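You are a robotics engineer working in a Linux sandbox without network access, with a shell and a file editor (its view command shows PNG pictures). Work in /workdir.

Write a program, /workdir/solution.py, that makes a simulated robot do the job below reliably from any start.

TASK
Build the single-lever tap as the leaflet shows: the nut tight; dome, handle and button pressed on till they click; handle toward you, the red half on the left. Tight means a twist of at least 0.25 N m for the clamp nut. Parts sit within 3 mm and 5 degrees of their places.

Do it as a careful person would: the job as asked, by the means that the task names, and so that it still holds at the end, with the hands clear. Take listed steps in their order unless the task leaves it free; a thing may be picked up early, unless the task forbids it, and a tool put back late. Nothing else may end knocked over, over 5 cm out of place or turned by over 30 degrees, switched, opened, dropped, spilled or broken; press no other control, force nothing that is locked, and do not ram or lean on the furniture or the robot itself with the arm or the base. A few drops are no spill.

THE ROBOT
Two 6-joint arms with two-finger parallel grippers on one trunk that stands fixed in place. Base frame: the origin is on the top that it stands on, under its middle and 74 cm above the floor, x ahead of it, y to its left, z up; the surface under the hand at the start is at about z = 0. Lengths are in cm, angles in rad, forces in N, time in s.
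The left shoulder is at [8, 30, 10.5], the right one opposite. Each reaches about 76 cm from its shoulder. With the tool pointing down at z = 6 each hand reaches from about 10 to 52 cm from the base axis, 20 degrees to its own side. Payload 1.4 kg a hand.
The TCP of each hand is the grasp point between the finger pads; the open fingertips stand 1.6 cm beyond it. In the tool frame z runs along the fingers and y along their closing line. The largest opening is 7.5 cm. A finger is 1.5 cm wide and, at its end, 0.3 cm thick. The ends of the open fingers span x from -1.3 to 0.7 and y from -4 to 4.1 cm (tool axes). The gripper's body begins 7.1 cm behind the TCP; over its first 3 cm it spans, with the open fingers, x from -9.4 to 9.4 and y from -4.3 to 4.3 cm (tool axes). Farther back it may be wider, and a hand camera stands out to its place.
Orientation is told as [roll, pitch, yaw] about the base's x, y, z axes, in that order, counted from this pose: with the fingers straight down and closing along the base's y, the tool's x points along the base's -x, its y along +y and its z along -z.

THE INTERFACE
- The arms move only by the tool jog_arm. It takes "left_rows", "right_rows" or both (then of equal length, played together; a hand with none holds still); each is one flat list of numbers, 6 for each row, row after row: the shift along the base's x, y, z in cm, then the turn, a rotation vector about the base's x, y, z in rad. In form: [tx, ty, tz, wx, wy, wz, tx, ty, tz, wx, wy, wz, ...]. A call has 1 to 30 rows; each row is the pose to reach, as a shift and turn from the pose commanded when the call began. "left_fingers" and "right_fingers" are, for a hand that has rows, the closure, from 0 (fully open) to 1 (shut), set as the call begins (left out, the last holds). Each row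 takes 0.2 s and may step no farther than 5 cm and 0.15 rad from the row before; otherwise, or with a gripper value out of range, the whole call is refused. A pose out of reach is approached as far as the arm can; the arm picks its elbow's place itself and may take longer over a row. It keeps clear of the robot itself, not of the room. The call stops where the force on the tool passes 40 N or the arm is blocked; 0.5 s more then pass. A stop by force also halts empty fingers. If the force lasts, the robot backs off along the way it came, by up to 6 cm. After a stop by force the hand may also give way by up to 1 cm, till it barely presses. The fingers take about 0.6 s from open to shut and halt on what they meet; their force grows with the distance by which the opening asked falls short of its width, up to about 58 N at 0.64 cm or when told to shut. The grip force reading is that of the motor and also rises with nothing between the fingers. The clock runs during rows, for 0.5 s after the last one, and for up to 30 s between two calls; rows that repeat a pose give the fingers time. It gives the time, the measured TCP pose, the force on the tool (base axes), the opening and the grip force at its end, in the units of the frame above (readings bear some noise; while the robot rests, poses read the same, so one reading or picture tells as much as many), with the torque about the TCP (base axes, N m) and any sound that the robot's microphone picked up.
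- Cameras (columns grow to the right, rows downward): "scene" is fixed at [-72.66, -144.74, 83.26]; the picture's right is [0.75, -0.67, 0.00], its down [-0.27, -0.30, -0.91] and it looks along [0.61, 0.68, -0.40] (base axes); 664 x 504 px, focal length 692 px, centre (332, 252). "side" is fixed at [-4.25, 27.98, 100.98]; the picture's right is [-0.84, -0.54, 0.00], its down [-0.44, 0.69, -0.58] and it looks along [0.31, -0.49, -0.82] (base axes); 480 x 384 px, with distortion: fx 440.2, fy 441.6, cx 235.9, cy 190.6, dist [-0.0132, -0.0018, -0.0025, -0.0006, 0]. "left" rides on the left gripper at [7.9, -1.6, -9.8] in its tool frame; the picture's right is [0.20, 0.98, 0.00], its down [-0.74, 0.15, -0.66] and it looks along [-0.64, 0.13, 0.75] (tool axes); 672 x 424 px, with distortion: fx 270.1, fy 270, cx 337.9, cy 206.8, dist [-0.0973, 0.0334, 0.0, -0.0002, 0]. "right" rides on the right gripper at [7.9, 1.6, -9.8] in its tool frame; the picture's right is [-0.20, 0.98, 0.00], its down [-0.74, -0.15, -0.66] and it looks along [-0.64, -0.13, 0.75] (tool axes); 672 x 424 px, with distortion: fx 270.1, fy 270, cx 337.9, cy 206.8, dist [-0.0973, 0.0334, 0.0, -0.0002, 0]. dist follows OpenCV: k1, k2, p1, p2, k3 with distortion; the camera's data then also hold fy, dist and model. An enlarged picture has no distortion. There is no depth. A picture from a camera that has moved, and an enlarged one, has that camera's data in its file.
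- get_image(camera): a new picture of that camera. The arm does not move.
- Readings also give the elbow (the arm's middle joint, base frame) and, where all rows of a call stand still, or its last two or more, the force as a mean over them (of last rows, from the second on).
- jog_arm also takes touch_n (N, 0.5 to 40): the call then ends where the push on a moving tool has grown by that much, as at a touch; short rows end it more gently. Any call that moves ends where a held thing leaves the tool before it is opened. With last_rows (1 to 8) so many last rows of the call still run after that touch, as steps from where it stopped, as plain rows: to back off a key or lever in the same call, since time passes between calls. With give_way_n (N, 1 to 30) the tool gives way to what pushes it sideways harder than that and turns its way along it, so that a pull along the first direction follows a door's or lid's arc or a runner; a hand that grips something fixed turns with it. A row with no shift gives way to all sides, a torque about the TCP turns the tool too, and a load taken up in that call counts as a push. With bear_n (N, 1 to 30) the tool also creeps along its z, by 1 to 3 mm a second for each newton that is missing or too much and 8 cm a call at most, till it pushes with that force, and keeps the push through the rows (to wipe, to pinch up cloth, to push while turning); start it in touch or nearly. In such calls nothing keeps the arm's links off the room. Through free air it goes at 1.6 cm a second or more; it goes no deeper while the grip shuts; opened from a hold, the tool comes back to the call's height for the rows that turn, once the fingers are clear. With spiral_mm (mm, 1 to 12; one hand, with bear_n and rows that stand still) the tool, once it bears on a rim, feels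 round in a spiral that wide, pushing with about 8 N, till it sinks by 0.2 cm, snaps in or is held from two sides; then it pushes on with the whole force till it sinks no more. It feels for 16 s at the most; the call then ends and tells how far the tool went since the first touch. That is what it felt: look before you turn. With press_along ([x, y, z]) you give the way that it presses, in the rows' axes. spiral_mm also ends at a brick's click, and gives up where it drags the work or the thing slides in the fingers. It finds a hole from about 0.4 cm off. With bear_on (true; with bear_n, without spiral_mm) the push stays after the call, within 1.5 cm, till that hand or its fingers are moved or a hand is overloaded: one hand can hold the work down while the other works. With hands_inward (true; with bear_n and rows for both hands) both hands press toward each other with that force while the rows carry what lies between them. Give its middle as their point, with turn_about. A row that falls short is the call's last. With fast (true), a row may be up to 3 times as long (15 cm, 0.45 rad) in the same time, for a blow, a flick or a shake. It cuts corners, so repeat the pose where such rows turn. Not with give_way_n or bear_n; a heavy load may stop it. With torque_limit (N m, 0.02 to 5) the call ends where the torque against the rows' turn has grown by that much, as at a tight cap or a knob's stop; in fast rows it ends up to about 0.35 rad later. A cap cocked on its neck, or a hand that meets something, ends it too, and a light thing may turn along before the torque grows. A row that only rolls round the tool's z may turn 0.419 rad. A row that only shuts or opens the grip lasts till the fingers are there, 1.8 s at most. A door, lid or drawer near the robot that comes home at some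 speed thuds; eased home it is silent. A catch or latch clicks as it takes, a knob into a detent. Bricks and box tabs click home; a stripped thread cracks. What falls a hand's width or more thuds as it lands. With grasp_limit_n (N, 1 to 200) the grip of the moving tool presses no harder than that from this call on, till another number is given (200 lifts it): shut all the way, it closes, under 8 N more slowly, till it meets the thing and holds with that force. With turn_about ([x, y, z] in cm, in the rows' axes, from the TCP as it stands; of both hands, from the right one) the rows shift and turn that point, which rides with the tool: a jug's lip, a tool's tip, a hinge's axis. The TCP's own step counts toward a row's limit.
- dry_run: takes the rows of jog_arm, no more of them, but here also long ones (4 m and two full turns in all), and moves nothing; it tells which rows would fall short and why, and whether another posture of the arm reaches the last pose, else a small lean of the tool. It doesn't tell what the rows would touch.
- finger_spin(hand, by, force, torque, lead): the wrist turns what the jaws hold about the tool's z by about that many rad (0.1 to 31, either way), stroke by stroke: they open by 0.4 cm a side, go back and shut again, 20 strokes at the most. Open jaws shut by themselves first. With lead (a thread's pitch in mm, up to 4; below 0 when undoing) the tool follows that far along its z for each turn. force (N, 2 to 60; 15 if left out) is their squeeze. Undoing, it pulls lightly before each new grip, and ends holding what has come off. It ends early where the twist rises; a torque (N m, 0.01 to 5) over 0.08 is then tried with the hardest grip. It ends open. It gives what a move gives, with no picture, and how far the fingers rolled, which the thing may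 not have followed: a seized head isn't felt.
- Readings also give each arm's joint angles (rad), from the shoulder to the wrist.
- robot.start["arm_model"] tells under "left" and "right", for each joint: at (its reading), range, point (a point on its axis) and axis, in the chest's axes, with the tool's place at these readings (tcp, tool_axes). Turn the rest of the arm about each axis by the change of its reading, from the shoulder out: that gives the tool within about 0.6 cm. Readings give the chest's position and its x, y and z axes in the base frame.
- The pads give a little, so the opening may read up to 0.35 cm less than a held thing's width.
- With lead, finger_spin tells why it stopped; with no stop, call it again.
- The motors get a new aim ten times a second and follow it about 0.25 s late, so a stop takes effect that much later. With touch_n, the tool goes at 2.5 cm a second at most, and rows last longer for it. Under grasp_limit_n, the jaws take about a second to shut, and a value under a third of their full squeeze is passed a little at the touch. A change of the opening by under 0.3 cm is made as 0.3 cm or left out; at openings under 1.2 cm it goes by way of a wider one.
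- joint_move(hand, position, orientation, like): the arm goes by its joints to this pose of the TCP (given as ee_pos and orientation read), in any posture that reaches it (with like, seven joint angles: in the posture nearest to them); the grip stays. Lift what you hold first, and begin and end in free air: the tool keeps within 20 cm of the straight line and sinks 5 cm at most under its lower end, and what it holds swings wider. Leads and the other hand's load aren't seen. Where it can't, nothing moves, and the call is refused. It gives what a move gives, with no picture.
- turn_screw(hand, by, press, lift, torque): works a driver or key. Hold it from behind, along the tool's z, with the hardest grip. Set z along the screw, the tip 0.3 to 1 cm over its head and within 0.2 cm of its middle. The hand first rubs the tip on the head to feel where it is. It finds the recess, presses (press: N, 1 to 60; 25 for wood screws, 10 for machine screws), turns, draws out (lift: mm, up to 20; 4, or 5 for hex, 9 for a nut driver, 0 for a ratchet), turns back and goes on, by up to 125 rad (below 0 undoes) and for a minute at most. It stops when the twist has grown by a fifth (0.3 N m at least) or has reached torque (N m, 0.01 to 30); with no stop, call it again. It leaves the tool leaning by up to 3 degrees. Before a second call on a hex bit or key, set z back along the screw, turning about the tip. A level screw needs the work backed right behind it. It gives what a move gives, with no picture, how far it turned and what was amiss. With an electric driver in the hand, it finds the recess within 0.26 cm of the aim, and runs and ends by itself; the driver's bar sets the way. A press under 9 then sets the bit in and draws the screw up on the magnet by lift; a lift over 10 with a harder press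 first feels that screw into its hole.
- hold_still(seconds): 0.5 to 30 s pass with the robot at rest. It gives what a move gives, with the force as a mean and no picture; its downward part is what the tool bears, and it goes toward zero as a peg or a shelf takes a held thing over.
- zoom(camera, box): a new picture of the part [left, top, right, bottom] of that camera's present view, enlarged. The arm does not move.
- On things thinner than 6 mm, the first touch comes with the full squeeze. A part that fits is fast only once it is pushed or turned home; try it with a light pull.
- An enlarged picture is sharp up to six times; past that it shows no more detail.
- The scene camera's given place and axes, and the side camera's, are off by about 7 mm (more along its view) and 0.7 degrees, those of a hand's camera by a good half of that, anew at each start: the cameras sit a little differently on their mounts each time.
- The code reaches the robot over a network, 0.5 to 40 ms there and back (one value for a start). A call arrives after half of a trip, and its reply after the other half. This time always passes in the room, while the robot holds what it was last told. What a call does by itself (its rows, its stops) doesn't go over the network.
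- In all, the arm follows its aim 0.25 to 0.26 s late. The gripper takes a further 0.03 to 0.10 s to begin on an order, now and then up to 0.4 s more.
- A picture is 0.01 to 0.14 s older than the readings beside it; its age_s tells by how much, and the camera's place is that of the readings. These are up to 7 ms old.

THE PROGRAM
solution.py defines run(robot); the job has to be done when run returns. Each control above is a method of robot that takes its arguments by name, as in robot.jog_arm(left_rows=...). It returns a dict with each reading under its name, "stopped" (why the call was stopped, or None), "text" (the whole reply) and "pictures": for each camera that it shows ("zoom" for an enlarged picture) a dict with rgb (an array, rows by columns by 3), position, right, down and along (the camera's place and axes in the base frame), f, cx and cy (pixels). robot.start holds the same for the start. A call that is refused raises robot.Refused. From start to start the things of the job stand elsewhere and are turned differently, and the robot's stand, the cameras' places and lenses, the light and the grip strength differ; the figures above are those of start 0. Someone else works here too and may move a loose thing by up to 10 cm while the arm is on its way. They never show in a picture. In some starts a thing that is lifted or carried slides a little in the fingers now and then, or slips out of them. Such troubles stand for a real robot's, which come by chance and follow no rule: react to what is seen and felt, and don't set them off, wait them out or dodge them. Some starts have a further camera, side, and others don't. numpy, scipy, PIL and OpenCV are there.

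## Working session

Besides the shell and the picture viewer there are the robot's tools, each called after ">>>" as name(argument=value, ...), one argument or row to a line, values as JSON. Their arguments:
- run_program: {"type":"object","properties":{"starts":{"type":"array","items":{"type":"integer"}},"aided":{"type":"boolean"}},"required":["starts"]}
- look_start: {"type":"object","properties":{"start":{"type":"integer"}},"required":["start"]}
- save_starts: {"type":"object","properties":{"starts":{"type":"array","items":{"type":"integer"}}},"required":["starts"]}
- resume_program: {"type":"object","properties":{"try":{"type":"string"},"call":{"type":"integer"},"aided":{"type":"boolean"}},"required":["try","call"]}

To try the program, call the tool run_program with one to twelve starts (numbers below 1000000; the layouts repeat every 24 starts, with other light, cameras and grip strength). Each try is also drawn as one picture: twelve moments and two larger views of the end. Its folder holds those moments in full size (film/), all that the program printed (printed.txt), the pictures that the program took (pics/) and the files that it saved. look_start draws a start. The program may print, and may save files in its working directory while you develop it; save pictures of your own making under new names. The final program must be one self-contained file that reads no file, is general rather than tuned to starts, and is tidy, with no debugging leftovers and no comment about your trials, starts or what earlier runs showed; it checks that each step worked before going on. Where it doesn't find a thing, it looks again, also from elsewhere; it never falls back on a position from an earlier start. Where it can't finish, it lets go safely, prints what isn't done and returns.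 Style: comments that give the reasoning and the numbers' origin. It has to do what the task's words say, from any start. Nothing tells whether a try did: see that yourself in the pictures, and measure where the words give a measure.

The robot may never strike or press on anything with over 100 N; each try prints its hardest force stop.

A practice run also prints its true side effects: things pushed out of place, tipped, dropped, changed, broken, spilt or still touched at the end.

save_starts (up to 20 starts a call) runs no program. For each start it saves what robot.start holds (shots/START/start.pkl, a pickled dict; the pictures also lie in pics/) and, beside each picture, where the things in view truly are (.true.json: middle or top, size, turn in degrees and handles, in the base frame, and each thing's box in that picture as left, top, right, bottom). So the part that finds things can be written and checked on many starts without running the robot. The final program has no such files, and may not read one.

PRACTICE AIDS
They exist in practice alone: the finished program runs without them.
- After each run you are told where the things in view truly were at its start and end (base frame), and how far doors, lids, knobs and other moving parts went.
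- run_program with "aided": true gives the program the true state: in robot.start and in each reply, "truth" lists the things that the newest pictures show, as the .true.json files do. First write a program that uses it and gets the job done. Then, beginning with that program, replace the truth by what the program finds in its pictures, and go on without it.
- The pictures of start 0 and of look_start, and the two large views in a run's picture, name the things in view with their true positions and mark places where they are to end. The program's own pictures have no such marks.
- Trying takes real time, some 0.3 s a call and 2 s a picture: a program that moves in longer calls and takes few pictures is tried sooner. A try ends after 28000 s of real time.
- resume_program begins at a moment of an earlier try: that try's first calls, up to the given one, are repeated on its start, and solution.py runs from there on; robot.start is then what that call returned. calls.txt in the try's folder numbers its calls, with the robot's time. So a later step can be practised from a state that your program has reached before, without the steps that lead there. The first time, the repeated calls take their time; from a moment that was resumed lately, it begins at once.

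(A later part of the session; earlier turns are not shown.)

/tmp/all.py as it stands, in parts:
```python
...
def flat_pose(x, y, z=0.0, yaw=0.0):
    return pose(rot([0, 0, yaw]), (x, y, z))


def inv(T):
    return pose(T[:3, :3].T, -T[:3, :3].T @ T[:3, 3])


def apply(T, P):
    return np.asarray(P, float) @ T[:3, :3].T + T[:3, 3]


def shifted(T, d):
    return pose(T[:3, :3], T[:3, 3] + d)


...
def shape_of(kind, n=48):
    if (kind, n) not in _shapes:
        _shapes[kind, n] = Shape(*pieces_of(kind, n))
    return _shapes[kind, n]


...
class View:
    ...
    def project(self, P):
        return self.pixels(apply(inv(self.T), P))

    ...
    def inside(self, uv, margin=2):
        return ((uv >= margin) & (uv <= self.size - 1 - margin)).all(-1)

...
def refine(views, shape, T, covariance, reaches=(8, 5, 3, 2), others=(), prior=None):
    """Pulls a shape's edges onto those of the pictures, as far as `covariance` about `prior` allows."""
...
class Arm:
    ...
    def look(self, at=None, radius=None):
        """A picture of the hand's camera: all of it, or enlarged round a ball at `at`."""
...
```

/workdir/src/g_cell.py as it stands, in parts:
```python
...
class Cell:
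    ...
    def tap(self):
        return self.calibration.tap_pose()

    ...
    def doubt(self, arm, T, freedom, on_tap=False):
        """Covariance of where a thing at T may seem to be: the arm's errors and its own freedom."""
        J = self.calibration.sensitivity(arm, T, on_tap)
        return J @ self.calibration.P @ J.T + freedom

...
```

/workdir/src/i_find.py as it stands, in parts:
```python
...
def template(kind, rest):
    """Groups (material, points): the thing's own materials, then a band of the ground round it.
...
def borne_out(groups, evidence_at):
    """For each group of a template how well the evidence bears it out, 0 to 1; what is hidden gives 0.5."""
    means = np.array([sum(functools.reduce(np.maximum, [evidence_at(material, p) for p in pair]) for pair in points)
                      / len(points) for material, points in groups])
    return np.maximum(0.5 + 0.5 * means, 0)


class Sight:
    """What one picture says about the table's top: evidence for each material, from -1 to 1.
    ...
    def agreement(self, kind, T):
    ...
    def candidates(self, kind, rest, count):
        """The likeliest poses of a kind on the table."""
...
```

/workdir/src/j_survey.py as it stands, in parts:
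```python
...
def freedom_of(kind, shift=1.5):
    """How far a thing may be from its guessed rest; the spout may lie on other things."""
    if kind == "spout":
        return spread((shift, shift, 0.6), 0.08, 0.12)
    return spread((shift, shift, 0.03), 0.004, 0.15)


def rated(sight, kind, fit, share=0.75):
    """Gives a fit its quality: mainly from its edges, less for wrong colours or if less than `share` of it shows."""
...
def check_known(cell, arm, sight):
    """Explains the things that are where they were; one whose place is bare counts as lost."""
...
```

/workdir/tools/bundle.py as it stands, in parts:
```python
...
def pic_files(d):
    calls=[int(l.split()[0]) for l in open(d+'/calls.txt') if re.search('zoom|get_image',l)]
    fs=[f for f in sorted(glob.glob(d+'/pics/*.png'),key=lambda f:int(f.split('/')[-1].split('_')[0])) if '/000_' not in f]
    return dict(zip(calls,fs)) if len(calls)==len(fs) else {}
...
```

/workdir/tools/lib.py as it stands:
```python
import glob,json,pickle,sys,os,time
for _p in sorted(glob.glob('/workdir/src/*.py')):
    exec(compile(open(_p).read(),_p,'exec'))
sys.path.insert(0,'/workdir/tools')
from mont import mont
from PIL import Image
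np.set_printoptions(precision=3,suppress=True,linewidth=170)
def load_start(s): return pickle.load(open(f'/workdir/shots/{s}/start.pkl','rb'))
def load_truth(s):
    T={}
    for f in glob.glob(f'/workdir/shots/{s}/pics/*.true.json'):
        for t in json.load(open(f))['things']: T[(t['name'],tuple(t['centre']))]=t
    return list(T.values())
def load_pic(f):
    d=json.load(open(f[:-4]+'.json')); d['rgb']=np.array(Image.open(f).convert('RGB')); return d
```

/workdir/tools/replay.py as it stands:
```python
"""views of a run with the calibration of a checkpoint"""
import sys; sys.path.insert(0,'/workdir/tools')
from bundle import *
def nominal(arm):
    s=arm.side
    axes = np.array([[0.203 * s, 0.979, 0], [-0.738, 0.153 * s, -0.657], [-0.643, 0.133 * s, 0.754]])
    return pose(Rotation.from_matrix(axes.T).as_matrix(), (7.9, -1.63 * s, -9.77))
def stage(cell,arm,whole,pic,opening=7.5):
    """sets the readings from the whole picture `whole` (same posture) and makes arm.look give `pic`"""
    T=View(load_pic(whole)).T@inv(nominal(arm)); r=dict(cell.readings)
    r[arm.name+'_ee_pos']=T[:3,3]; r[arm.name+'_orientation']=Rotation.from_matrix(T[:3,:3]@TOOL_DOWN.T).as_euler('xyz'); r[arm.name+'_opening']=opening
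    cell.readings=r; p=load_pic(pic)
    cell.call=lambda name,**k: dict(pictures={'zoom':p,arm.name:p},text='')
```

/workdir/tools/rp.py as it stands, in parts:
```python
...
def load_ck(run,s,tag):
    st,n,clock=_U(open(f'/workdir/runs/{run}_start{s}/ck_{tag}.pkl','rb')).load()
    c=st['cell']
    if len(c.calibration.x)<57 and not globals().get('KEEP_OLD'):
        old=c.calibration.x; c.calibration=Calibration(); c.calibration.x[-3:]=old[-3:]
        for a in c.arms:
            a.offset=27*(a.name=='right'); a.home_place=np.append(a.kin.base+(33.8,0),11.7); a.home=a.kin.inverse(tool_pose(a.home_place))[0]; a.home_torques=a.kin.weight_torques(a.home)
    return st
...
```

```bash
cd /workdir; cat tools/sv.py | head -40; cat > /tmp/t1.py <<'EOF'
import sys; sys.path.insert(0,'/workdir/tools')
from replay import *
d='/workdir/runs/037_start52'
P=pic_files(d)
cell=load_ck('037',52,'p1')['cell']
ring=next(t for t in cell.things if t.kind=='base ring')
for n,f in P.items():
    if not f.endswith('left.png') or n>70: continue
    arm=cell.arms[0]
    stage(cell,arm,f,f,0.0)
    cell=copy.deepcopy(cell) if False else cell
    s=Sight(arm.look())
    check_known(cell,arm,s)
    true=cell.tap@inv(flat_pose(36.3,19.4,0,2.356))@flat_pose(40.6,35.35)
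    if not s.view.inside(s.view.project(true[:3,3]),10): continue
    best=max(((s.agreement('base ring',shifted(true,(dx,dy,0))),dx,dy) for dx in np.arange(-2,2.1,.25) for dy in np.arange(-2,2.1,.25)))
    T=shifted(true,(best[1],best[2],0))
    def ev(m,p):
        uv=s.view.project(apply(T,p)); return s.evidence[m][round(uv[1]),round(uv[0])]
    sh=borne_out(template('base ring',0),ev)
    fit=rated(s,'base ring',refine([s.view],shape_of('base ring',24),T,cell.doubt(arm,T,freedom_of('base ring')),(10,7,5,3,2)))
    print(n,np.round(best,2),sh.round(2),[np.round(c[:2,3],1).tolist() for c in s.candidates('base ring',0,3)],'score %.2f n %d share %.2f col %.2f q %.2f'%(fit.score,fit.count,fit.share,fit.colour,fit.quality), fit.T[:2,3].round(1))
EOF
python /tmp/t1.py
```

```text
import sys; sys.path.insert(0,'/workdir/tools')
from lib import *
def load_survey(s):
    f=sorted(glob.glob(f'/workdir/runs/*_start{s}/survey.pkl'))[-1]
    return pickle.load(open(f,'rb'))
if __name__=='__main__':
    s=int(sys.argv[1]); st,log=load_survey(s)
    ims=[p['rgb'][::-1,::-1] for c,t,p,r in log if t==sys.argv[2]]
    print([(c,t) for c,t,p,r in log])
    H,W=ims[0].shape[:2]; cols=3
    while len(ims)%cols: ims.append(ims[0]*0)
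    M=np.vstack([np.hstack(ims[i:i+cols]) for i in range(0,len(ims),cols)])
    Image.fromarray(M).save('/tmp/m.png')
src=open('/workdir/exp/dev.py').read()
exec(src[src.index('KINDS='):src.index('def show_truth')])
class FakeRobot:
    def __init__(s,start): s.start=start
def survey_views(s,tags='AB',cal=True):
    """yields (cell, arm, tag, view) with the cell's readings set to those of the picture"""
    st,log=load_survey(s); cell=Cell(FakeRobot(st))
    for a in cell.arms: a.fit_mount(st['pictures'][a.name])
    for c,t,p,r in log:
        if t not in tags: continue
        cell.readings=r; arm=cell.arms[c=='right']; T=arm.true_pose(); cell.calibration.fade(arm,1.)
        cell.robot.get_image=lambda camera,p=p: dict(pictures={camera:p},text='')
        yield cell,arm,t,arm.look()
3 [0.58 0.25 0.  ] [0.49 0.9 ] [[50.4, 32.4], [36.4, 38.4], [40.4, 35.9]] score 0.66 n 113 share 0.50 col 0.52 q 0.36 [40.9 35.4]
15 [0.57 0.5  0.25] [0.47 0.91] [[41.0, 35.4], [37.5, 38.9], [31.5, 15.4]] score 0.70 n 167 share 0.63 col 0.57 q 0.50 [41.1 35.5]
22 [ 0.53 -1.25  0.  ] [0.5  0.64] [[35.9, 38.3], [47.9, 57.3], [45.9, 1.3]] score 0.00 n 0 share 0.00 col 0.53 q 0.00 [39.4 35.4]
24 [ 0.6  -0.25  0.5 ] [0.54 0.79] [[40.3, 35.9], [56.3, 13.9], [46.3, 57.9]] score 0.51 n 63 share 0.26 col 0.57 q 0.15 [40.1 36. ]
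28 [ 0.62  0.   -0.25] [0.54 0.89] [[40.7, 35.3], [36.2, 36.8], [82.2, 61.8]] score 0.62 n 169 share 0.46 col 0.58 q 0.32 [40.8 35.1]
32 [0.58 0.   0.25] [0.49 0.9 ] [[40.7, 35.7], [36.2, 37.2], [47.7, 56.7]] score 0.63 n 136 share 0.48 col 0.57 q 0.35 [40.8 35.1]
42 [ 0.61  0.25 -0.25] [0.53 0.89] [[40.5, 35.5], [36.5, 37.5], [58.0, 13.0]] score 0.64 n 115 share 0.49 col 0.55 q 0.34 [40.9 35.2]
44 [ 0.59  0.5  -0.25] [0.5 0.9] [[40.8, 35.3], [37.3, 38.3], [27.3, -3.7]] score 0.74 n 138 share 0.60 col 0.55 q 0.49 [41.1 35.2]
46 [0.61 0.75 0.  ] [0.52 0.92] [[41.1, 35.7], [37.6, 38.7], [27.6, -3.3]] score 0.64 n 153 share 0.59 col 0.58 q 0.43 [41.3 35.3]
48 [0.59 0.25 0.25] [0.52 0.81] [[56.8, 14.1], [40.8, 35.6], [46.3, 58.1]] score 0.54 n 96 share 0.40 col 0.57 q 0.24 [40.9 35.4]
52 [ 0.58  0.25 -0.25] [0.5  0.88] [[40.9, 35.4], [35.9, 37.4], [48.4, 30.4]] score 0.65 n 134 share 0.48 col 0.56 q 0.35 [40.9 35.1]
63 [0.58 0.   0.  ] [0.5  0.87] [[36.7, 37.8], [40.7, 35.8], [58.2, 13.3]] score 0.70 n 113 share 0.48 col 0.55 q 0.37 [40.9 35.2]
65 [0.59 0.25 0.  ] [0.5 0.9] [[41.0, 35.4], [36.5, 36.9], [82.5, 61.4]] score 0.68 n 155 share 0.43 col 0.59 q 0.34 [41.  35.2]
69 [ 0.61  0.5  -0.25] [0.52 0.92] [[40.9, 35.0], [37.4, 38.5], [31.9, -12.0]] score 0.64 n 141 share 0.59 col 0.57 q 0.43 [41.1 35.2]
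```

```bash
cd /workdir; python tools/sm.py 037 | cut -c1-220 | head -120; cat src/m_steps.py src/z_run.py
```

```text
## 037_start48 [522 1017s] END ['The tap is built.']
    [123 225s] PUT_DOWN spout
    [150 305s] PUT_DOWN spout
    [238 496s] PUT_DOWN cartridge
## 037_start49 [517 936s] END ['The tap is built.']
    [55 63s] SETBACK stopped in row 6 (left hand): the held thing left the tool; the commanded pose is now the mea
    [56 64s] SURVEY ['base ring']
    [475 852s] PUT_DOWN button
## 037_start50 [511 942s] END ['The tap is built.']
    [128 235s] PUT_DOWN spout
    [204 391s] SETBACK the cartridge isn't where it was
    [204 391s] SURVEY ['cartridge']
    [220 429s] PUT_DOWN cartridge
## 037_start51 [605 1102s] END ['The tap is built.']
    [107 174s] SETBACK the glide ring doesn't show between the fingers
    [127 223s] PUT_DOWN spout
    [236 437s] PUT_DOWN cartridge
    [420 761s] SWIVEL spout -0.45
    [476 876s] SWIVEL spout 0.00
    [495 902s] inspected spout False [ -0.06   0.07   3.41   0.59   2.14 -61.22]
    [495 902s] SETBACK the spout doesn't show on the tap
    [497 904s] inspected spout False [ -0.06   0.07   3.41   0.59   2.14 -61.22]
    [499 906s] inspected spout False [ -0.06   0.07   3.41   0.59   2.14 -61.22]
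    [501 908s] inspected spout False [ -0.06   0.07   3.41   0.59   2.14 -61.22]
    [501 908s] SETBACK the spout doesn't show on the tap
    [503 911s] inspected spout False [ -0.06   0.07   3.41   0.59   2.14 -61.22]
    [505 913s] inspected spout False [ -0.06   0.07   3.41   0.59   2.14 -61.22]
    [507 915s] inspected spout False [ -0.06   0.07   3.41   0.59   2.14 -61.22]
    [507 915s] SETBACK the spout doesn't show on the tap
    [509 917s] inspected spout False [ -0.06   0.07   3.41   0.59   2.14 -61.22]
    [511 919s] inspected spout False [ -0.06   0.07   3.41   0.59   2.14 -61.22]
    [513 921s] SWIVEL spout 0.00
## 037_start52 [278 500s] END ["Not done: the base ring isn't fitted; the glide ring isn't fitted; the spout isn't fitted; the glide ring isn't fitted; the cartridge isn't fitted; the nut isn't fitted; the dome isn't fit
    [42 56s] SURVEY ['base ring']
    [67 104s] SETBACK the base ring isn't to be found
    [67 104s] SURVEY ['base ring']
    [94 152s] SETBACK the base ring isn't to be found
    [94 152s] SURVEY ['base ring']
    [119 201s] SETBACK the base ring isn't to be found
    [119 201s] SURVEY ['base ring']
    [144 248s] SETBACK the base ring isn't to be found
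    [144 248s] SURVEY ['base ring']
    [170 296s] SETBACK the base ring isn't to be found
    [170 296s] SURVEY ['base ring']
    [197 346s] SETBACK the base ring isn't to be found
    [197 346s] SURVEY ['base ring']
    [223 395s] SETBACK the base ring isn't to be found
    [223 395s] SURVEY ['base ring']
    [250 444s] SETBACK the base ring isn't to be found
    [250 444s] SURVEY ['base ring']
    [276 492s] SETBACK the base ring isn't to be found
## 037_start54 [442 761s] END ['The tap is built.']
## 037_start56 [534 955s] END ['The tap is built.']
    [123 207s] PUT_DOWN spout
    [429 760s] SWIVEL spout 0.45
    [518 922s] SWIVEL spout 0.00
## 037_start57 [521 955s] END ['The tap is built.']
    [37 36s] SETBACK the base ring isn't where it was
    [37 36s] SURVEY ['base ring']
    [128 220s] SETBACK stopped in row 9 (left hand): the held thing left the tool; the commanded pose is now the m
    [129 221s] SURVEY ['spout']
    [146 266s] PUT_DOWN spout
    [221 419s] SWIVEL spout -0.45
    [444 808s] SWIVEL spout 0.00
    [450 817s] inspected spout False [ -0.07   0.03   3.41  -0.08   2.01 -25.44]
## 037_start58 [454 782s] END ['The tap is built.']
    [58 74s] SETBACK stopped in row 7 (right hand): the held thing left the tool; the commanded pose is now the me
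    [93 135s] SETBACK the glide ring doesn't show between the fingers
## 037_start61 [576 1092s] END ['The tap is built.']
    [180 312s] SWIVEL spout 0.45
    [210 380s] SETBACK the spout doesn't stay in its place
    [210 380s] SWIVEL spout 0.45
    [238 436s] SETBACK the spout doesn't stay in its place
    [238 436s] SWIVEL spout 0.45
    [266 493s] SETBACK the spout doesn't stay in its place
    [266 493s] SWIVEL spout 0.45
    [281 525s] inspected spout False [-0.04 -0.02  3.67 -0.4  -1.97 22.59]
    [281 525s] SETBACK the spout doesn't show on the tap
    [281 525s] SURVEY ['cartridge']
    [461 851s] SWIVEL spout 0.00
## 037_start66 [628 1152s] END ['The tap is built.']
    [48 42s] SETBACK the base ring isn't where it was
    [48 42s] SURVEY ['base ring']
    [151 228s] SETBACK the glide ring doesn't slide on
    [153 230s] PUT_DOWN glide ring
    [179 296s] SETBACK the fingers didn't shut on the glide ring
    [233 420s] PUT_DOWN spout
## 037_start79 [538 1010s] END ['The tap is built.']
    [52 58s] SETBACK the base ring isn't where it was
    [52 58s] SURVEY ['base ring']
    [82 114s] SETBACK the fingers met something on their way to the base ring
    [97 159s] SETBACK the fingers met something on their way to the base ring
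    [100 170s] SETBACK the base ring isn't where it was
    [100 170s] SURVEY ['base ring']
    [125 227s] PUT_DOWN base ring
    [459 859s] SETBACK stopped in row 5 (right hand): the arm was blocked; the commanded pose is now the measured 
    [503 936s] SETBACK the button isn't where it was
    [503 936s] SURVEY ['button']
# ------------------------------------------------------------------ the steps
def recover(cell):
    """Empties the hands after a setback, and notes where the part has got to."""
    for arm in cell.arms:
        if arm.held is None:
            continue
        thing, T = arm.held, arm.held_pose
        on_tap, lost = inv(cell.tap) @ T, arm.opening < max(arm.held_width - 0.8, 0.25)
        # No loose part lies within the tap's board.
        over_tap = norm(on_tap[:2, 3]) < 5
        if lost:
            arm.load = 0.0
            arm.take_up_load()
        if over_tap and on_tap[2, 3] < PARTS[thing.kind].entry - 0.3:
            arm.line(arm.true_pose())
            let_go(cell, arm, flat_pose(0, 0, on_tap[2, 3], yaw_of(on_tap)))
        elif lost:
            arm.held, thing.quality, thing.blur, thing.tumbled = None, 0.0, 5.0, True
            thing.T = flat_pose(T[0, 3], T[1, 3], 0, yaw_of(T)) @ SET_DOWN[thing.kind][0]
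            if over_tap:
                cell.stack[thing] = flat_pose(0, 0, PARTS[thing.kind].entry, yaw_of(on_tap))
            arm.line(shifted(arm.true_pose(), 2 * UP))
        else:
            if over_tap:
                arm.line(shifted(arm.true_pose(), max(stack_top(cell) + 1.5 - T[2, 3], 0) * UP))
            look_in_hand(cell, arm)
            put_down(cell, arm)


def look_at_tap(cell, step, guesses=()):
    """Measures a part on the tap with the hand that is nearer, from up to three places."""
    place = cell.tap[:2, 3]
    arm = min(cell.arms, key=lambda a: norm(a.true_pose()[:2, 3] - place) + norm(a.kin.base - place))
    for attempt in range(3):
        if (go_to_view(cell, arm, step.thing, arm.read_angles(), 2.0 * attempt + step.whim)
                and inspect(cell, arm, step.thing, guesses)):
            return True
    return False


def sits_home(cell, step):
    """Looks whether a part is down and level. The task allows 3 mm and 5 degrees."""
    thing = step.thing
    yaw = yaw_of(cell.stack[thing])
    guesses = [shifted(step.home(yaw), rise * UP) for rise in np.arange(0, step.part.entry - step.seat + 0.5, 0.7)]
    if not look_at_tap(cell, step, guesses) and not thing.sure:
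        # It fell over the tap, but not onto it.
        del cell.stack[thing]
        return False
    T = cell.stack[thing]
    if T[2, 3] > step.seat + 0.27 or tilt_of(inv(step.home(yaw_of(T))) @ T) > 0.08:
        return False
    cell.stack[thing], thing.quality = step.home(yaw_of(T)), 1.0
    return True


def swivel(cell, step, yaw):
    plan = take(cell, lambda: plan_on_tap(cell, step, step.home(yaw), swivel=True), step.whim)
    Fitting(cell, step, plan).swivel()


def straighten(cell, spout):
    """Looks whether the spout points to the front, and swivels it there if not.

    The task allows 5 degrees. The aim is 2, which leaves room for the picture's errors, or 4 after many tries.
    """
    if not look_at_tap(cell, spout):
        raise Setback("the spout doesn't show on the tap")
    yaw = yaw_of(cell.stack[spout.thing])
    cell.stack[spout.thing] = spout.home(yaw)
    straight = abs(yaw) < math.radians(min(2 + spout.whim, 4))
    if not straight:
        swivel(cell, spout, 0.0)
        spout.whim += 0.25
    return straight


def best_plan(cell, step):
    """The cheapest way onto the tap for any part of the step's kind; looks for one if none is known."""
    things = [thing for thing in cell.things if thing.kind == step.kind and thing not in cell.stack]
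    if all(thing.quality < 0.5 for thing in things):
        survey(cell, [min(things, key=lambda thing: thing.T is None)], 12)
    plans = [plan_fitting(cell, thing, step) for thing in things if thing.quality >= 0.5]
    if not plans:
        raise Setback(f"the {step.kind} isn't to be found")
    return min(plans, key=lambda plan: plan.cost)


def make_room(cell, step):
    """Swivels the spout aside where it makes a part hard to get at."""
    spout, plan = cell.step_for("spout"), best_plan(cell, step)
    if spout.thing not in cell.stack or plan.cost < 4.5:
        return
    now, gains = cell.stack[spout.thing], {}
    for yaw in (0.0, -0.45, 0.45, -0.9, 0.9):
        if plan_on_tap(cell, spout, spout.home(yaw), swivel=True).cost < math.inf:
            cell.stack[spout.thing] = spout.home(yaw)
            gains[yaw] = min(plan.cost, 50) - plan_fitting(cell, plan.thing, step).cost - abs(yaw)
            cell.stack[spout.thing] = now
    if max(gains.values(), default=0) > 1.5:
        swivel(cell, spout, max(gains, key=gains.get))


def advance(cell, step):
    """Brings a step one move nearer to its end; tells whether it is done."""
    # The button should be in line with both the tap and the handle, so it takes half of the handle's error.
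    yaw = yaw_of(cell.stack[cell.step_for("handle").thing]) / 2 if step.kind == "button" else 0.0
    if step.thing in cell.stack:
        if sits_home(cell, step) and step.secured:
            return True
        if step.thing in cell.stack:
            target = step.home(yaw if step.part.keyed else yaw_of(cell.stack[step.thing]))
            plan = take(cell, lambda: plan_on_tap(cell, step, target, swivel=False), step.whim)
            fitting = Fitting(cell, step, plan)
            if fitting.height > step.halt + 0.25:
                fitting.slide_on(fitting.height)
            fitting.finish()
        return False
    make_room(cell, step)
    plan = take(cell, lambda: best_plan(cell, step), step.whim)
    step.thing = plan.thing
    lift(cell, plan.arm)
    if plan.target is None:
        put_down(cell, plan.arm)
        step.whim += 0.2
    else:
        plan.target = flat_pose(0, 0, 0, yaw) @ plan.target
        fitting = Fitting(cell, step, plan)
        fitting.approach()
        fitting.slide_on(step.part.entry)
        fitting.finish()
    return False


def persist(cell, step, action):
    """Repeats an action till it reports success, and mends what goes wrong on the way."""
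    step.whim = 0.0
    for _ in range(16):
        try:
            recover(cell)
            if action(cell, step):
                return True
        except Setback as setback:
            print(f"{step.kind}: {setback}")
            step.whim += 0.5
            if step.whim > 4:
                break
    return False
def build(cell):
    """Does the job; gives what isn't done."""
    wake_up(cell)
    survey(cell, cell.things, 12)
    if not cell.tap_found or not cell.leaflet.sure:
        return ["the tap's body or the leaflet, which tells its front, wasn't found; nothing is built"]
    cell.disturbed = True
    spout = cell.step_for("spout")
    for number, step in enumerate(cell.steps):
        if step.kind == "handle":
            # Later the lever is in the way of a hand that swivels the spout.
            persist(cell, spout, straighten)
        if not persist(cell, step, advance):
            return [f"the {later.kind} isn't fitted" for later in cell.steps[number:]]
    persist(cell, spout, straighten)
    # What has clicked is fast, and isn't forced round.
    return [f"the {step.kind} sits askew" for step in cell.steps
            if step.part.keyed and abs(yaw_of(cell.stack[step.thing])) > math.radians(5)]


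def withdraw(cell):
    """Puts down whatever is still held, and takes both hands away from the work."""
    for _ in range(3):
        try:
            recover(cell)
            for arm in cell.arms:
                park(arm)
            return
        except Setback as setback:
            print(f"withdrawing: {setback}")


def run(robot):
    cell = Cell(robot)
    try:
        undone = build(cell)
    except Setback as setback:
        undone = [f"the work couldn't begin: {setback}"]
    withdraw(cell)
    print("Not done: " + "; ".join(undone) + "." if undone else "The tap is built.")
```

```bash
cd /workdir; awk -F'[][ ]' '$2>=418 && $2<=530' runs/037_start51/out.txt | grep -v "steady\|  see\|  play" | cut -c1-200 | head -130
```

```text
[419 761s] view nut left [34.05 20.66 19.83] lean 0.62
[420 761s]    fit tap score 0.81 n 549 surprise 2 [-0.01  0.02 -0.05  0.01 -0.19 -0.11]  o145
[420 761s]    fit nut score 0.93 n 434 surprise 3 [ 0.11  0.01 -0.05  0.03  0.97 -2.7 ]  o146
[420 761s] inspected nut True [ -0.06  -0.07   9.17   1.09  -0.01 -92.74]
[420 761s]    TRUE clamp nut [36.4, 19.4, 10.5] yaw 82.0 tilt 0 [9.2, 11.8]
[420 761s] RESULT advance nut True whim 0.0 cpu 88
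[420 761s] CHECKPOINT p7 call 420
[420 761s] CAL [36.36 19.38  2.35] [-0.16  0.05  0.13 -6.21 -0.75  3.3 ] [ 0.17  0.18  0.2   2.89 -5.33 -2.55]
[420 761s] ===== advance dome
[420 761s] plan dome left cost 6.6 VIA lean 0.59 open 6.4 at [26.75 26.94] target 
[420 761s] SWIVEL spout -0.45
[421 777s] view spout left [26.45 29.49 16.8 ] lean 0.37
[422 777s] SCAN left [-0.03 -0.3   1.91  1.34  1.32 -0.82] missing [] o147
[423 777s]    fit tap score 0.91 n 471 surprise 0 [ 0.    0.01 -0.01  0.03 -0.03  0.01]  o148
[423 777s]    fit spout score 0.69 n 135 surprise 0 [ 0.01 -0.01  0.    0.5   0.53  0.21]  o149
[423 777s] inspected spout True [-0.08 -0.    3.35  0.01  1.05  0.62]
[423 777s]    TRUE tap spout [31.0, 24.8, 7.7] yaw -135.0 tilt 2 [2.9, 12.5]
[423 777s] located spout off 0.12 [36.43 19.33  3.35]
[423 777s]    TRUE tap spout [31.0, 24.8, 7.7] yaw -135.0 tilt 2 [2.9, 12.5]
[423 777s] GRIP spout left cost 1.2 final lean 0.44 open 3.9 at [50.63 24.45] target [-0.06  0.03  3.35 -0.45]
[426 782s]    fit tap score 0.90 n 436 surprise 1 [-0.   -0.06  0.02 -0.03 -0.06 -0.05]  o150
[426 782s]    fit spout score 0.79 n 115 surprise 0 [ 0.   -0.01  0.03 -0.02 -0.5  -0.39]  o151
[426 782s] inspected spout True [-0.08 -0.    3.38 -0.31  1.41  0.23]
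[426 782s]    TRUE tap spout [31.0, 24.8, 7.7] yaw -135.0 tilt 2 [2.9, 12.5]
[426 782s] located spout off 0.04 [36.43 19.32  3.38]
[426 782s]    TRUE tap spout [31.0, 24.8, 7.7] yaw -135.0 tilt 2 [2.9, 12.5]
[431 796s] gripped True 2.02 53.9 [ 0.12 -0.21  2.2   0.83  1.29 -0.65] [-0.09 -0.    0.07  0.11 -0.11  0.05]
[431 796s] SWIVEL spout
[432 800s] LET_GO spout [36.37 19.29  3.45]
[434 803s] done swivel True
[434 803s]    TRUE tap spout [33.8, 26.6, 7.7] yaw -160.0 tilt 2 [2.8, 12.5]
[434 803s] plan dome left cost 1.6 final lean 0.36 open 7.3 at [26.75 26.94] target [ 0.   -0.    8.62  3.14]
[435 808s] view dome left [22.37 24.13 13.83] lean 0.10
[436 808s] SCAN left [ 0.23 -0.27  2.    1.39  1.64  0.65] missing [] o152
[437 808s]    fit dome score 0.67 n 317 surprise 1 [ 0.01  0.01 -0.06 -0.17  0.09  1.12] LOCATE o153
[437 808s] located dome off 0.08 [26.71 26.95 -0.01]
[437 808s]    TRUE dome cover [26.8, 27.0, 1.8] yaw 170.0 tilt 0 [0.0, 3.6]
[437 808s] plan dome left cost 1.8 final lean 0.36 open 7.3 at [26.71 26.95] target [ 0.   -0.    8.62  3.14]
[437 808s] GRIP dome left cost 1.8 final lean 0.36 open 7.3 at [26.71 26.95] target [ 0.   -0.    8.62  3.14]
[440 813s]    fit dome score 0.75 n 307 surprise 0 [ 0.04  0.02  0.   -0.06  0.01  2.09] LOCATE o154
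[440 813s] located dome off 0.15 [26.75 26.97  0.  ]
[440 813s]    TRUE dome cover [26.8, 27.0, 1.8] yaw 170.0 tilt 0 [0.0, 3.6]
[443 821s] gripped True 5.34 53.8 [ 0.21 -0.23  2.43  0.77  1.85  0.81] [ 0.03  0.02 -0.1   0.22  0.04 -0.24]
[445 825s]    fit dome score 0.95 n 233 surprise 1 [ 0.02  0.04 -0.03 -0.53  0.49  0.02]  o155
[445 825s]    TRUE dome cover [26.7, 27.0, 6.8] yaw 170.0 tilt 0 [5.0, 8.6]
[445 825s] APPROACH dome
[447 828s]    fit dome score 0.88 n 234 surprise 1 [ 0.03  0.02 -0.02  0.1   0.59 -0.05]  o156
[447 828s]    TRUE dome cover [36.0, 19.5, 19.8] yaw 117.0 tilt 0 [18.0, 21.6]
[448 828s]    fit tap score 0.89 n 605 surprise 2 [ 0.01  0.1  -0.03  0.03  0.    0.05]  o157
[450 832s]    fit dome score 0.88 n 222 surprise 1 [ 0.04  0.02 -0.01  0.06  0.23  0.01]  o158
[450 832s]    fit tap score 0.75 n 372 surprise 2 [ 0.05 -0.06 -0.07 -0.11  0.   -0.01]  o159
[452 835s]    fit dome score 0.88 n 224 surprise 1 [ 0.04  0.01 -0.01  0.06  0.32 -0.01]  o160
[452 835s]    fit tap score 0.80 n 415 surprise 1 [ 0.01 -0.02 -0.02 -0.02  0.1  -0.  ]  o161
[452 835s] done approach False
[452 835s]    TRUE dome cover [36.4, 19.5, 16.1] yaw 117.0 tilt 0 [14.3, 18.0]
[452 835s] SLIDE_ON dome 11.9
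[454 839s]    fit dome score 0.96 n 223 surprise 0 [ 0.03  0.01 -0.01 -0.    0.27 -0.03]  o162
[454 839s]    fit tap score 0.80 n 605 surprise 1 [-0.02  0.03  0.04  0.05  0.08 -0.  ]  o163
[456 842s]    fit dome score 0.94 n 220 surprise 0 [ 0.03  0.01 -0.01 -0.    0.27  0.07]  o164
[456 842s]    fit tap score 0.79 n 609 surprise 0 [-0.02 -0.   -0.   -0.02  0.09 -0.  ]  o165
[458 845s]    fit dome score 0.96 n 226 surprise 1 [ 0.04  0.01 -0.01 -0.01  0.32  0.08]  o166
[458 845s]    fit tap score 0.80 n 569 surprise 1 [ 0.03  0.01  0.01 -0.    0.01  0.  ]  o167
[460 848s]    fit dome score 0.96 n 219 surprise 0 [ 0.03  0.01 -0.01 -0.03  0.26  0.07]  o168
[460 848s]    fit tap score 0.78 n 618 surprise 0 [-0.   -0.   -0.   -0.07  0.06  0.  ]  o169
[462 851s]    fit dome score 0.96 n 234 surprise 1 [ 0.04  0.01 -0.02  0.02  0.42 -0.01]  o170
[462 851s]    fit tap score 0.78 n 528 surprise 1 [-0.02 -0.02 -0.02 -0.01  0.03 -0.01]  o171
[466 860s] done slide_on False
[466 860s]    TRUE dome cover [36.5, 19.4, 10.8] yaw 117.0 tilt 1 [9.0, 12.6]
[466 860s] PRESS dome
[469 865s]   TEXT jog_arm heard: snap
[470 867s] done press True
[470 867s]    TRUE dome cover [36.4, 19.4, 10.4] yaw 117.0 tilt 0 [8.7, 12.2]
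[470 867s] LET_GO dome [36.4  19.38  8.64]
[473 872s] view dome left [34.09 21.18 19.53] lean 0.60
[474 872s]    fit tap score 0.89 n 409 surprise 2 [ 0.02  0.05 -0.02 -0.13 -0.1   0.08]  o172
[474 872s]    fit dome score 0.83 n 240 surprise 1 [-0.05  0.01  0.07  0.21  0.16  0.33]  o173
[474 872s] inspected dome True [   0.03    0.02    8.68    0.41   -0.07 -179.67]
[474 872s]    TRUE dome cover [36.4, 19.4, 10.4] yaw 117.0 tilt 0 [8.7, 12.2]
[474 872s] RESULT advance dome True whim 0.0 cpu 109
[474 872s] CHECKPOINT p8 call 474
[474 872s] CAL [36.37 19.39  2.35] [-0.14  0.11  0.12 -6.21 -0.67  3.32] [ 0.17  0.18  0.2   2.91 -5.3  -2.57]
[474 872s] ===== straighten spout
[475 876s] view spout left [33.33 30.32 14.22] lean 0.36
[476 876s]    fit tap score 0.91 n 414 surprise 1 [-0.05 -0.07  0.   -0.08 -0.05 -0.1 ]  o174
[476 876s]    fit spout score 0.67 n 132 surprise 0 [ 0.   -0.01  0.06  0.05 -0.47  0.21]  o175
[476 876s] inspected spout True [ -0.07   0.04   3.42  -0.03   1.95 -25.58]
[476 876s]    TRUE tap spout [33.8, 26.6, 7.7] yaw -160.0 tilt 2 [2.8, 12.5]
[476 876s] SWIVEL spout 0.00
[477 878s] view spout left [33.3  30.4  14.14] lean 0.36
[478 878s] SCAN left [-0.06  0.03  1.73  1.38  1.23 -1.4 ] missing [] o176
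[479 878s]    fit tap score 0.87 n 417 surprise 0 [ 0.01  0.   -0.01 -0.   -0.03  0.01]  o177
[479 878s]    fit spout score 0.67 n 134 surprise 0 [ 0.01 -0.    0.04 -0.03 -0.26  0.18]  o178
[479 878s] inspected spout True [ -0.07   0.02   3.39   0.19   1.91 -25.4 ]
[479 878s]    TRUE tap spout [33.8, 26.6, 7.7] yaw -160.0 tilt 2 [2.8, 12.5]
[479 878s] located spout off 0.04 [36.4  19.32  3.39]
[479 878s]    TRUE tap spout [33.8, 26.6, 7.7] yaw -160.0 tilt 2 [2.8, 12.5]
[479 878s] GRIP spout left cost 1.1 final lean 0.74 open 3.9 at [50.63 24.45] target [-0.07  0.    3.35  0.  ]
[482 884s]    fit tap score 0.86 n 384 surprise 1 [ 0.   -0.08  0.02 -0.08 -0.07 -0.04]  o179
[482 884s]    fit spout score 0.54 n 190 surprise 0 [-0.   -0.02 -0.06  0.38 -0.14 -1.91]  o180
[482 884s] inspected spout True [ -0.06   0.07   3.33   0.46   1.52 -56.53]
[482 884s]    TRUE tap spout [33.8, 26.6, 7.7] yaw -160.0 tilt 2 [2.8, 12.5]
[482 884s] located spout off 4.19 [36.36 19.29  3.33]
[482 884s]    TRUE tap spout [33.8, 26.6, 7.7] yaw -160.0 tilt 2 [2.8, 12.5]
[482 884s] gripped False 3.89 0.0 [-0.19 -0.04  1.93  1.18  0.81 -1.4 ] 
[483 887s] view spout left [38.14 29.93 16.64] lean 0.61
[484 887s] SCAN left [-0.17  0.18  1.49  1.44  0.97 -1.46] missing [] o181
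[485 887s]    fit tap score 0.74 n 451 surprise 0 [ 0.   -0.02 -0.02 -0.02 -0.03 -0.02]  o182
[485 887s]    fit spout score 0.89 n 99 surprise 0 [-0.01 -0.    0.05  0.   -0.08  0.3 ]  o183
[485 887s] inspected spout True [ -0.08   0.03   3.38  -0.04   1.58 -25.29]
[485 887s]    TRUE tap spout [33.8, 26.6, 7.7] yaw -160.0 tilt 2 [2.8, 12.5]
[485 887s] located spout off 4.21 [36.4  19.3   3.38]
[485 887s]    TRUE tap spout [33.8, 26.6, 7.7] yaw -160.0 tilt 2 [2.8, 12.5]
[485 887s] GRIP spout left cost 1.1 final lean 0.74 open 3.9 at [50.63 24.45] target [-0.07  0.    3.35  0.  ]
[488 892s]    fit tap score 0.90 n 387 surprise 0 [ 0.04 -0.01 -0.01  0.   -0.08  0.02]  o184
[488 892s]    fit spout score 0.57 n 156 surprise 0 [ 0.01  0.01  0.01  0.42  0.09 -0.38]  o185
[488 892s] inspected spout True [ -0.08   0.03   3.39  -0.09   1.17 -30.83]
[488 892s]    TRUE tap spout [33.8, 26.6, 7.7] yaw -160.0 tilt 2 [2.8, 12.5]
[488 892s] located spout off 0.76 [36.4  19.3   3.39]
[488 892s]    TRUE tap spout [33.8, 26.6, 7.7] yaw -160.0 tilt 2 [2.8, 12.5]
[490 896s]    fit tap score 0.68 n 343 surprise 0 [ 0.02  0.02 -0.03  0.03 -0.02  0.02]  o186
[490 896s]    fit spout score 0.83 n 105 surprise 0 [ 0.01  0.    0.05 -0.66 -0.06  0.24]  o187
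[490 896s] inspected spout True [ -0.08   0.02   3.44   0.16   1.74 -25.43]
[490 896s]    TRUE tap spout [33.8, 26.6, 7.7] yaw -160.0 tilt 2 [2.8, 12.5]
[490 896s] located spout off 0.71 [36.41 19.31  3.44]
[490 896s]    TRUE tap spout [33.8, 26.6, 7.7] yaw -160.0 tilt 2 [2.8, 12.5]
[492 899s]    fit tap score 0.90 n 389 surprise 0 [-0.   -0.04  0.02 -0.05 -0.04 -0.03]  o188
[492 899s]    fit spout score 0.54 n 188 surprise 0 [-0.   -0.01 -0.04 -0.41 -0.23 -1.42]  o189
[492 899s] inspected spout True [ -0.06   0.07   3.41   0.59   2.14 -61.22]
[492 899s]    TRUE tap spout [33.8, 26.6, 7.7] yaw -160.0 tilt 2 [2.8, 12.5]
[492 899s] located spout off 4.78 [36.36 19.28  3.41]
```

```bash
cd /workdir; cat src/l_fit.py
```

```text
# ------------------------------------------------------------ work on the tap
class Fitting:
    """Leads a held part along the tap's axis. Heights are those of its underside over the table."""

    def __init__(self, cell, step, plan):
        self.cell, self.step, self.arm, self.target = cell, step, plan.arm, plan.target
        self.clicks, self.unseen = cell.clicks, 0

    def goal(self, z, turn=0.0):
        return self.cell.tap @ flat_pose(0, 0, z - self.target[2, 3], turn) @ self.target

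    def tool_at(self, z, turn=0.0):
        return self.goal(z, turn) @ inv(self.arm.in_hand)

    @property
    def height(self):
        return self.arm.held_pose[2, 3]

    def cost_at(self, tool, opening):
        return pose_cost(self.arm, [tool], hand_balls(opening), self.cell.space(self.arm))

    def see(self):
        """One picture shows both the part and the tap, so the arm's errors drop out between them."""
        rise, radius = (0.3, 5.3) if self.step.kind == "spout" else (-0.5, 4.5)
        view = self.arm.look(self.cell.tap[:3, 3] + (self.height + rise) * UP, radius)
        self.unseen = 0 if self.cell.measure_held(self.arm, view) else self.unseen + 1
        if self.unseen == 2:
            raise Setback(f"the {self.step.kind} doesn't show between the fingers")
        self.cell.measure_tap(self.arm, view)

    def play(self, heights, forces=0.0, turns=0.0, tremor=0.8):
        """Plays rows of heights, downward forces and turns; gives the height at which the part ends."""
        commands = [self.arm.angles(self.tool_at(z, turn), force)
                    for z, force, turn in np.broadcast(heights, forces, turns)]
        self.arm.tremble(commands + commands[-1:] * 2, tremor, 4)
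        return self.height

    def align(self, z, tolerance):
        """Brings the part onto the axis at a height. The fits have 0.8 to 1 mm of play."""
        for _ in range(5):
            off = gap(self.arm.held_pose, self.goal(z))
            if norm(off[:2]) < tolerance and abs(off[2]) < 0.2 and norm(off[3:5]) < 0.012 and abs(off[5]) < 0.02:
                return
            self.arm.steady(self.tool_at(z))
            self.arm.take_up_load()
            self.see()

    def approach(self):
        """Carries the part over the tap, as high as the arm can, till the camera has shown where it is."""
        top, entry = stack_top(self.cell), self.step.part.entry
        for above in (4, 3, 2.2, 1.5):
            if self.arm.reach(self.tool_at(top + above))[1] > 0.04:
                break
        travel(self.arm, self.tool_at(top + above))
        look_in_hand(self.cell, self.arm)
        # The board's edges in a wider picture tell how the tap is turned.
        self.cell.measure_tap(self.arm, self.arm.look(self.cell.tap[:3, 3] + (self.height - top / 2) * UP, 10))
        self.arm.steady(self.tool_at(top + 1.5))
        self.arm.take_up_load()
        self.see()
        way = np.array([self.tool_at(z) for z in (max(self.step.seat, LOWEST), entry)])
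        if not np.isfinite(self.cost_at(way, self.arm.held_width + 0.8)).all():
            raise Setback(f"the {self.step.kind} has slid too far in the fingers")
        if top > entry + 0.1:
            self.align(top + 0.5, 0.15)

    def slide_on(self, edge):
        """Feels the part over an edge with 4 N and leads it down; where it hangs, it is aligned anew."""
        halt = self.step.halt
        for _ in range(5):
            self.align(edge + 0.4, 0.07)
            z = self.play(np.r_[np.linspace(self.height, edge - 0.1, 5), [edge - 0.1] * 6],
                          np.r_[[0] * 5, 1, 2, 3, 4, 4, 4])
            while halt + 0.1 < z < edge - 0.35:
                # A stretch of 1.5 cm can't press harder than about 10 N.
                edge, z = z, self.play(np.linspace(z, max(z - 1.5, halt), 5))
            if z < halt + 0.25:
                return
            self.see()
            edge = self.height
        raise Setback(f"the {self.step.kind} doesn't slide on")

    def press(self):
        """Pushes harder till the click is heard. Without one, a pull of 5 N tells whether the part holds."""
        step = self.step
        try:
            # The arm stops by itself at 40 N.
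            for force in np.linspace(0.6 * step.part.click, min(1.3 * step.part.click + 10, 36), 5):
                self.play([step.halt] * 3, force, tremor=0.5)
                if self.cell.clicks > self.clicks:
                    break
            pressed = self.play(step.seat, np.linspace(force, 0, 4), tremor=0.5)
        finally:
            step.secured = self.cell.clicks > self.clicks
        if not step.secured:
            step.secured = self.play(step.seat, [-2, -5, -5, -5], tremor=0.5) < pressed + 0.45
            self.play(step.seat, [0, 3, 3, 0], tremor=0.5)

    def stroke(self, z, turn, end, twists):
        """Turns the nut clockwise till `end` or till it is tight; gives where it ended, and whether tight.

        The joints' friction shows in the twist, so only what it has beyond its usual value counts.
        Tight is then 0.45 N m, well over the 0.25 asked for, or a lasting 0.3 where the pads slip.
        """
        beyond = [0.0] * 3
        while turn > end:
            # Near the end the twist grows by 2.3 N m a radian.
            start, turn = turn, max(turn - (0.24 if beyond[-1] < 0.18 else 0.07), end)
            self.play(z, 4.0, [(start + turn) / 2, turn], tremor=0)
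            twists.append(self.arm.reading("wrist_torque")[2])
            beyond.append(twists[-1] - np.clip(np.median(twists), 0, 0.3))
            if min(beyond[-2:]) > 0.45 or np.median(beyond[-4:]) > 0.3:
                return turn, True
            if norm(gap(self.arm.held_pose, self.goal(z))[:2]) > 0.6:
                # Slipping pads walk off the nut sideways, so they need a new grip.
                return turn, sorted(beyond[-6:])[-2] > 0.3
        return turn, False

    def tighten(self):
        """Screws the nut down stroke by stroke. It is tight when two grips in a row find it so."""
        step, arm = self.step, self.arm
        z, wide = (step.seat + step.halt) / 2, step.part.width + LETTING_GO
        turns = np.arange(-11, 12) * 0.2
        barred = turns[self.cost_at(np.array([self.tool_at(z, turn) for turn in turns]), wide) > 2]
        end, start = barred[barred < -0.5].max(initial=-2.2) + 0.2, barred[barred > 0.5].min(initial=2.2) - 0.2
        turn, twists, was_tight, turned = 0.0, [], False, 0.0
        # The thread takes three turns, and its start may be up to one turn away.
        while turned < 6 * 2 * math.pi:
            before = turn
            turn, tight = self.stroke(z, turn, end, twists)
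            self.play(z, 0.0, [turn], tremor=0)
            if tight and was_tight:
                step.secured = True
                return
            was_tight, turned = tight, turned + before - turn
            arm.set_opening(wide)
            back = min(start, max(end + 1.2, 0.4)) if tight else start
            self.play(z, 0.0, np.linspace(turn, back, int(abs(back - turn) / 0.12) + 3), tremor=0.6)
            turn = back
            arm.set_opening(0)
            if abs(arm.opening - arm.held_width) > 0.4:
                raise Setback("the fingers didn't shut on the nut")
        raise Setback("the nut doesn't get tight")

    def finish(self):
        """Brings home a part that has slid on, and lets go of it."""
        step = self.step
        if step.kind == "nut":
            self.tighten()
        elif step.part.click:
            self.press()
        elif step.halt <= step.seat:
            self.play(step.halt, [2, 4, 6, 6, 6, 3, 0])
        let_go(self.cell, self.arm, step.home(yaw_of(self.target)))

    def swivel(self):
        turn = wrap(yaw_of(inv(self.goal(self.height)) @ self.arm.held_pose))
        self.play(self.height, 0.0, np.r_[np.linspace(turn, 0, int(abs(turn) / 0.05) + 2), [0] * 4])
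        let_go(self.cell, self.arm, self.target)
```

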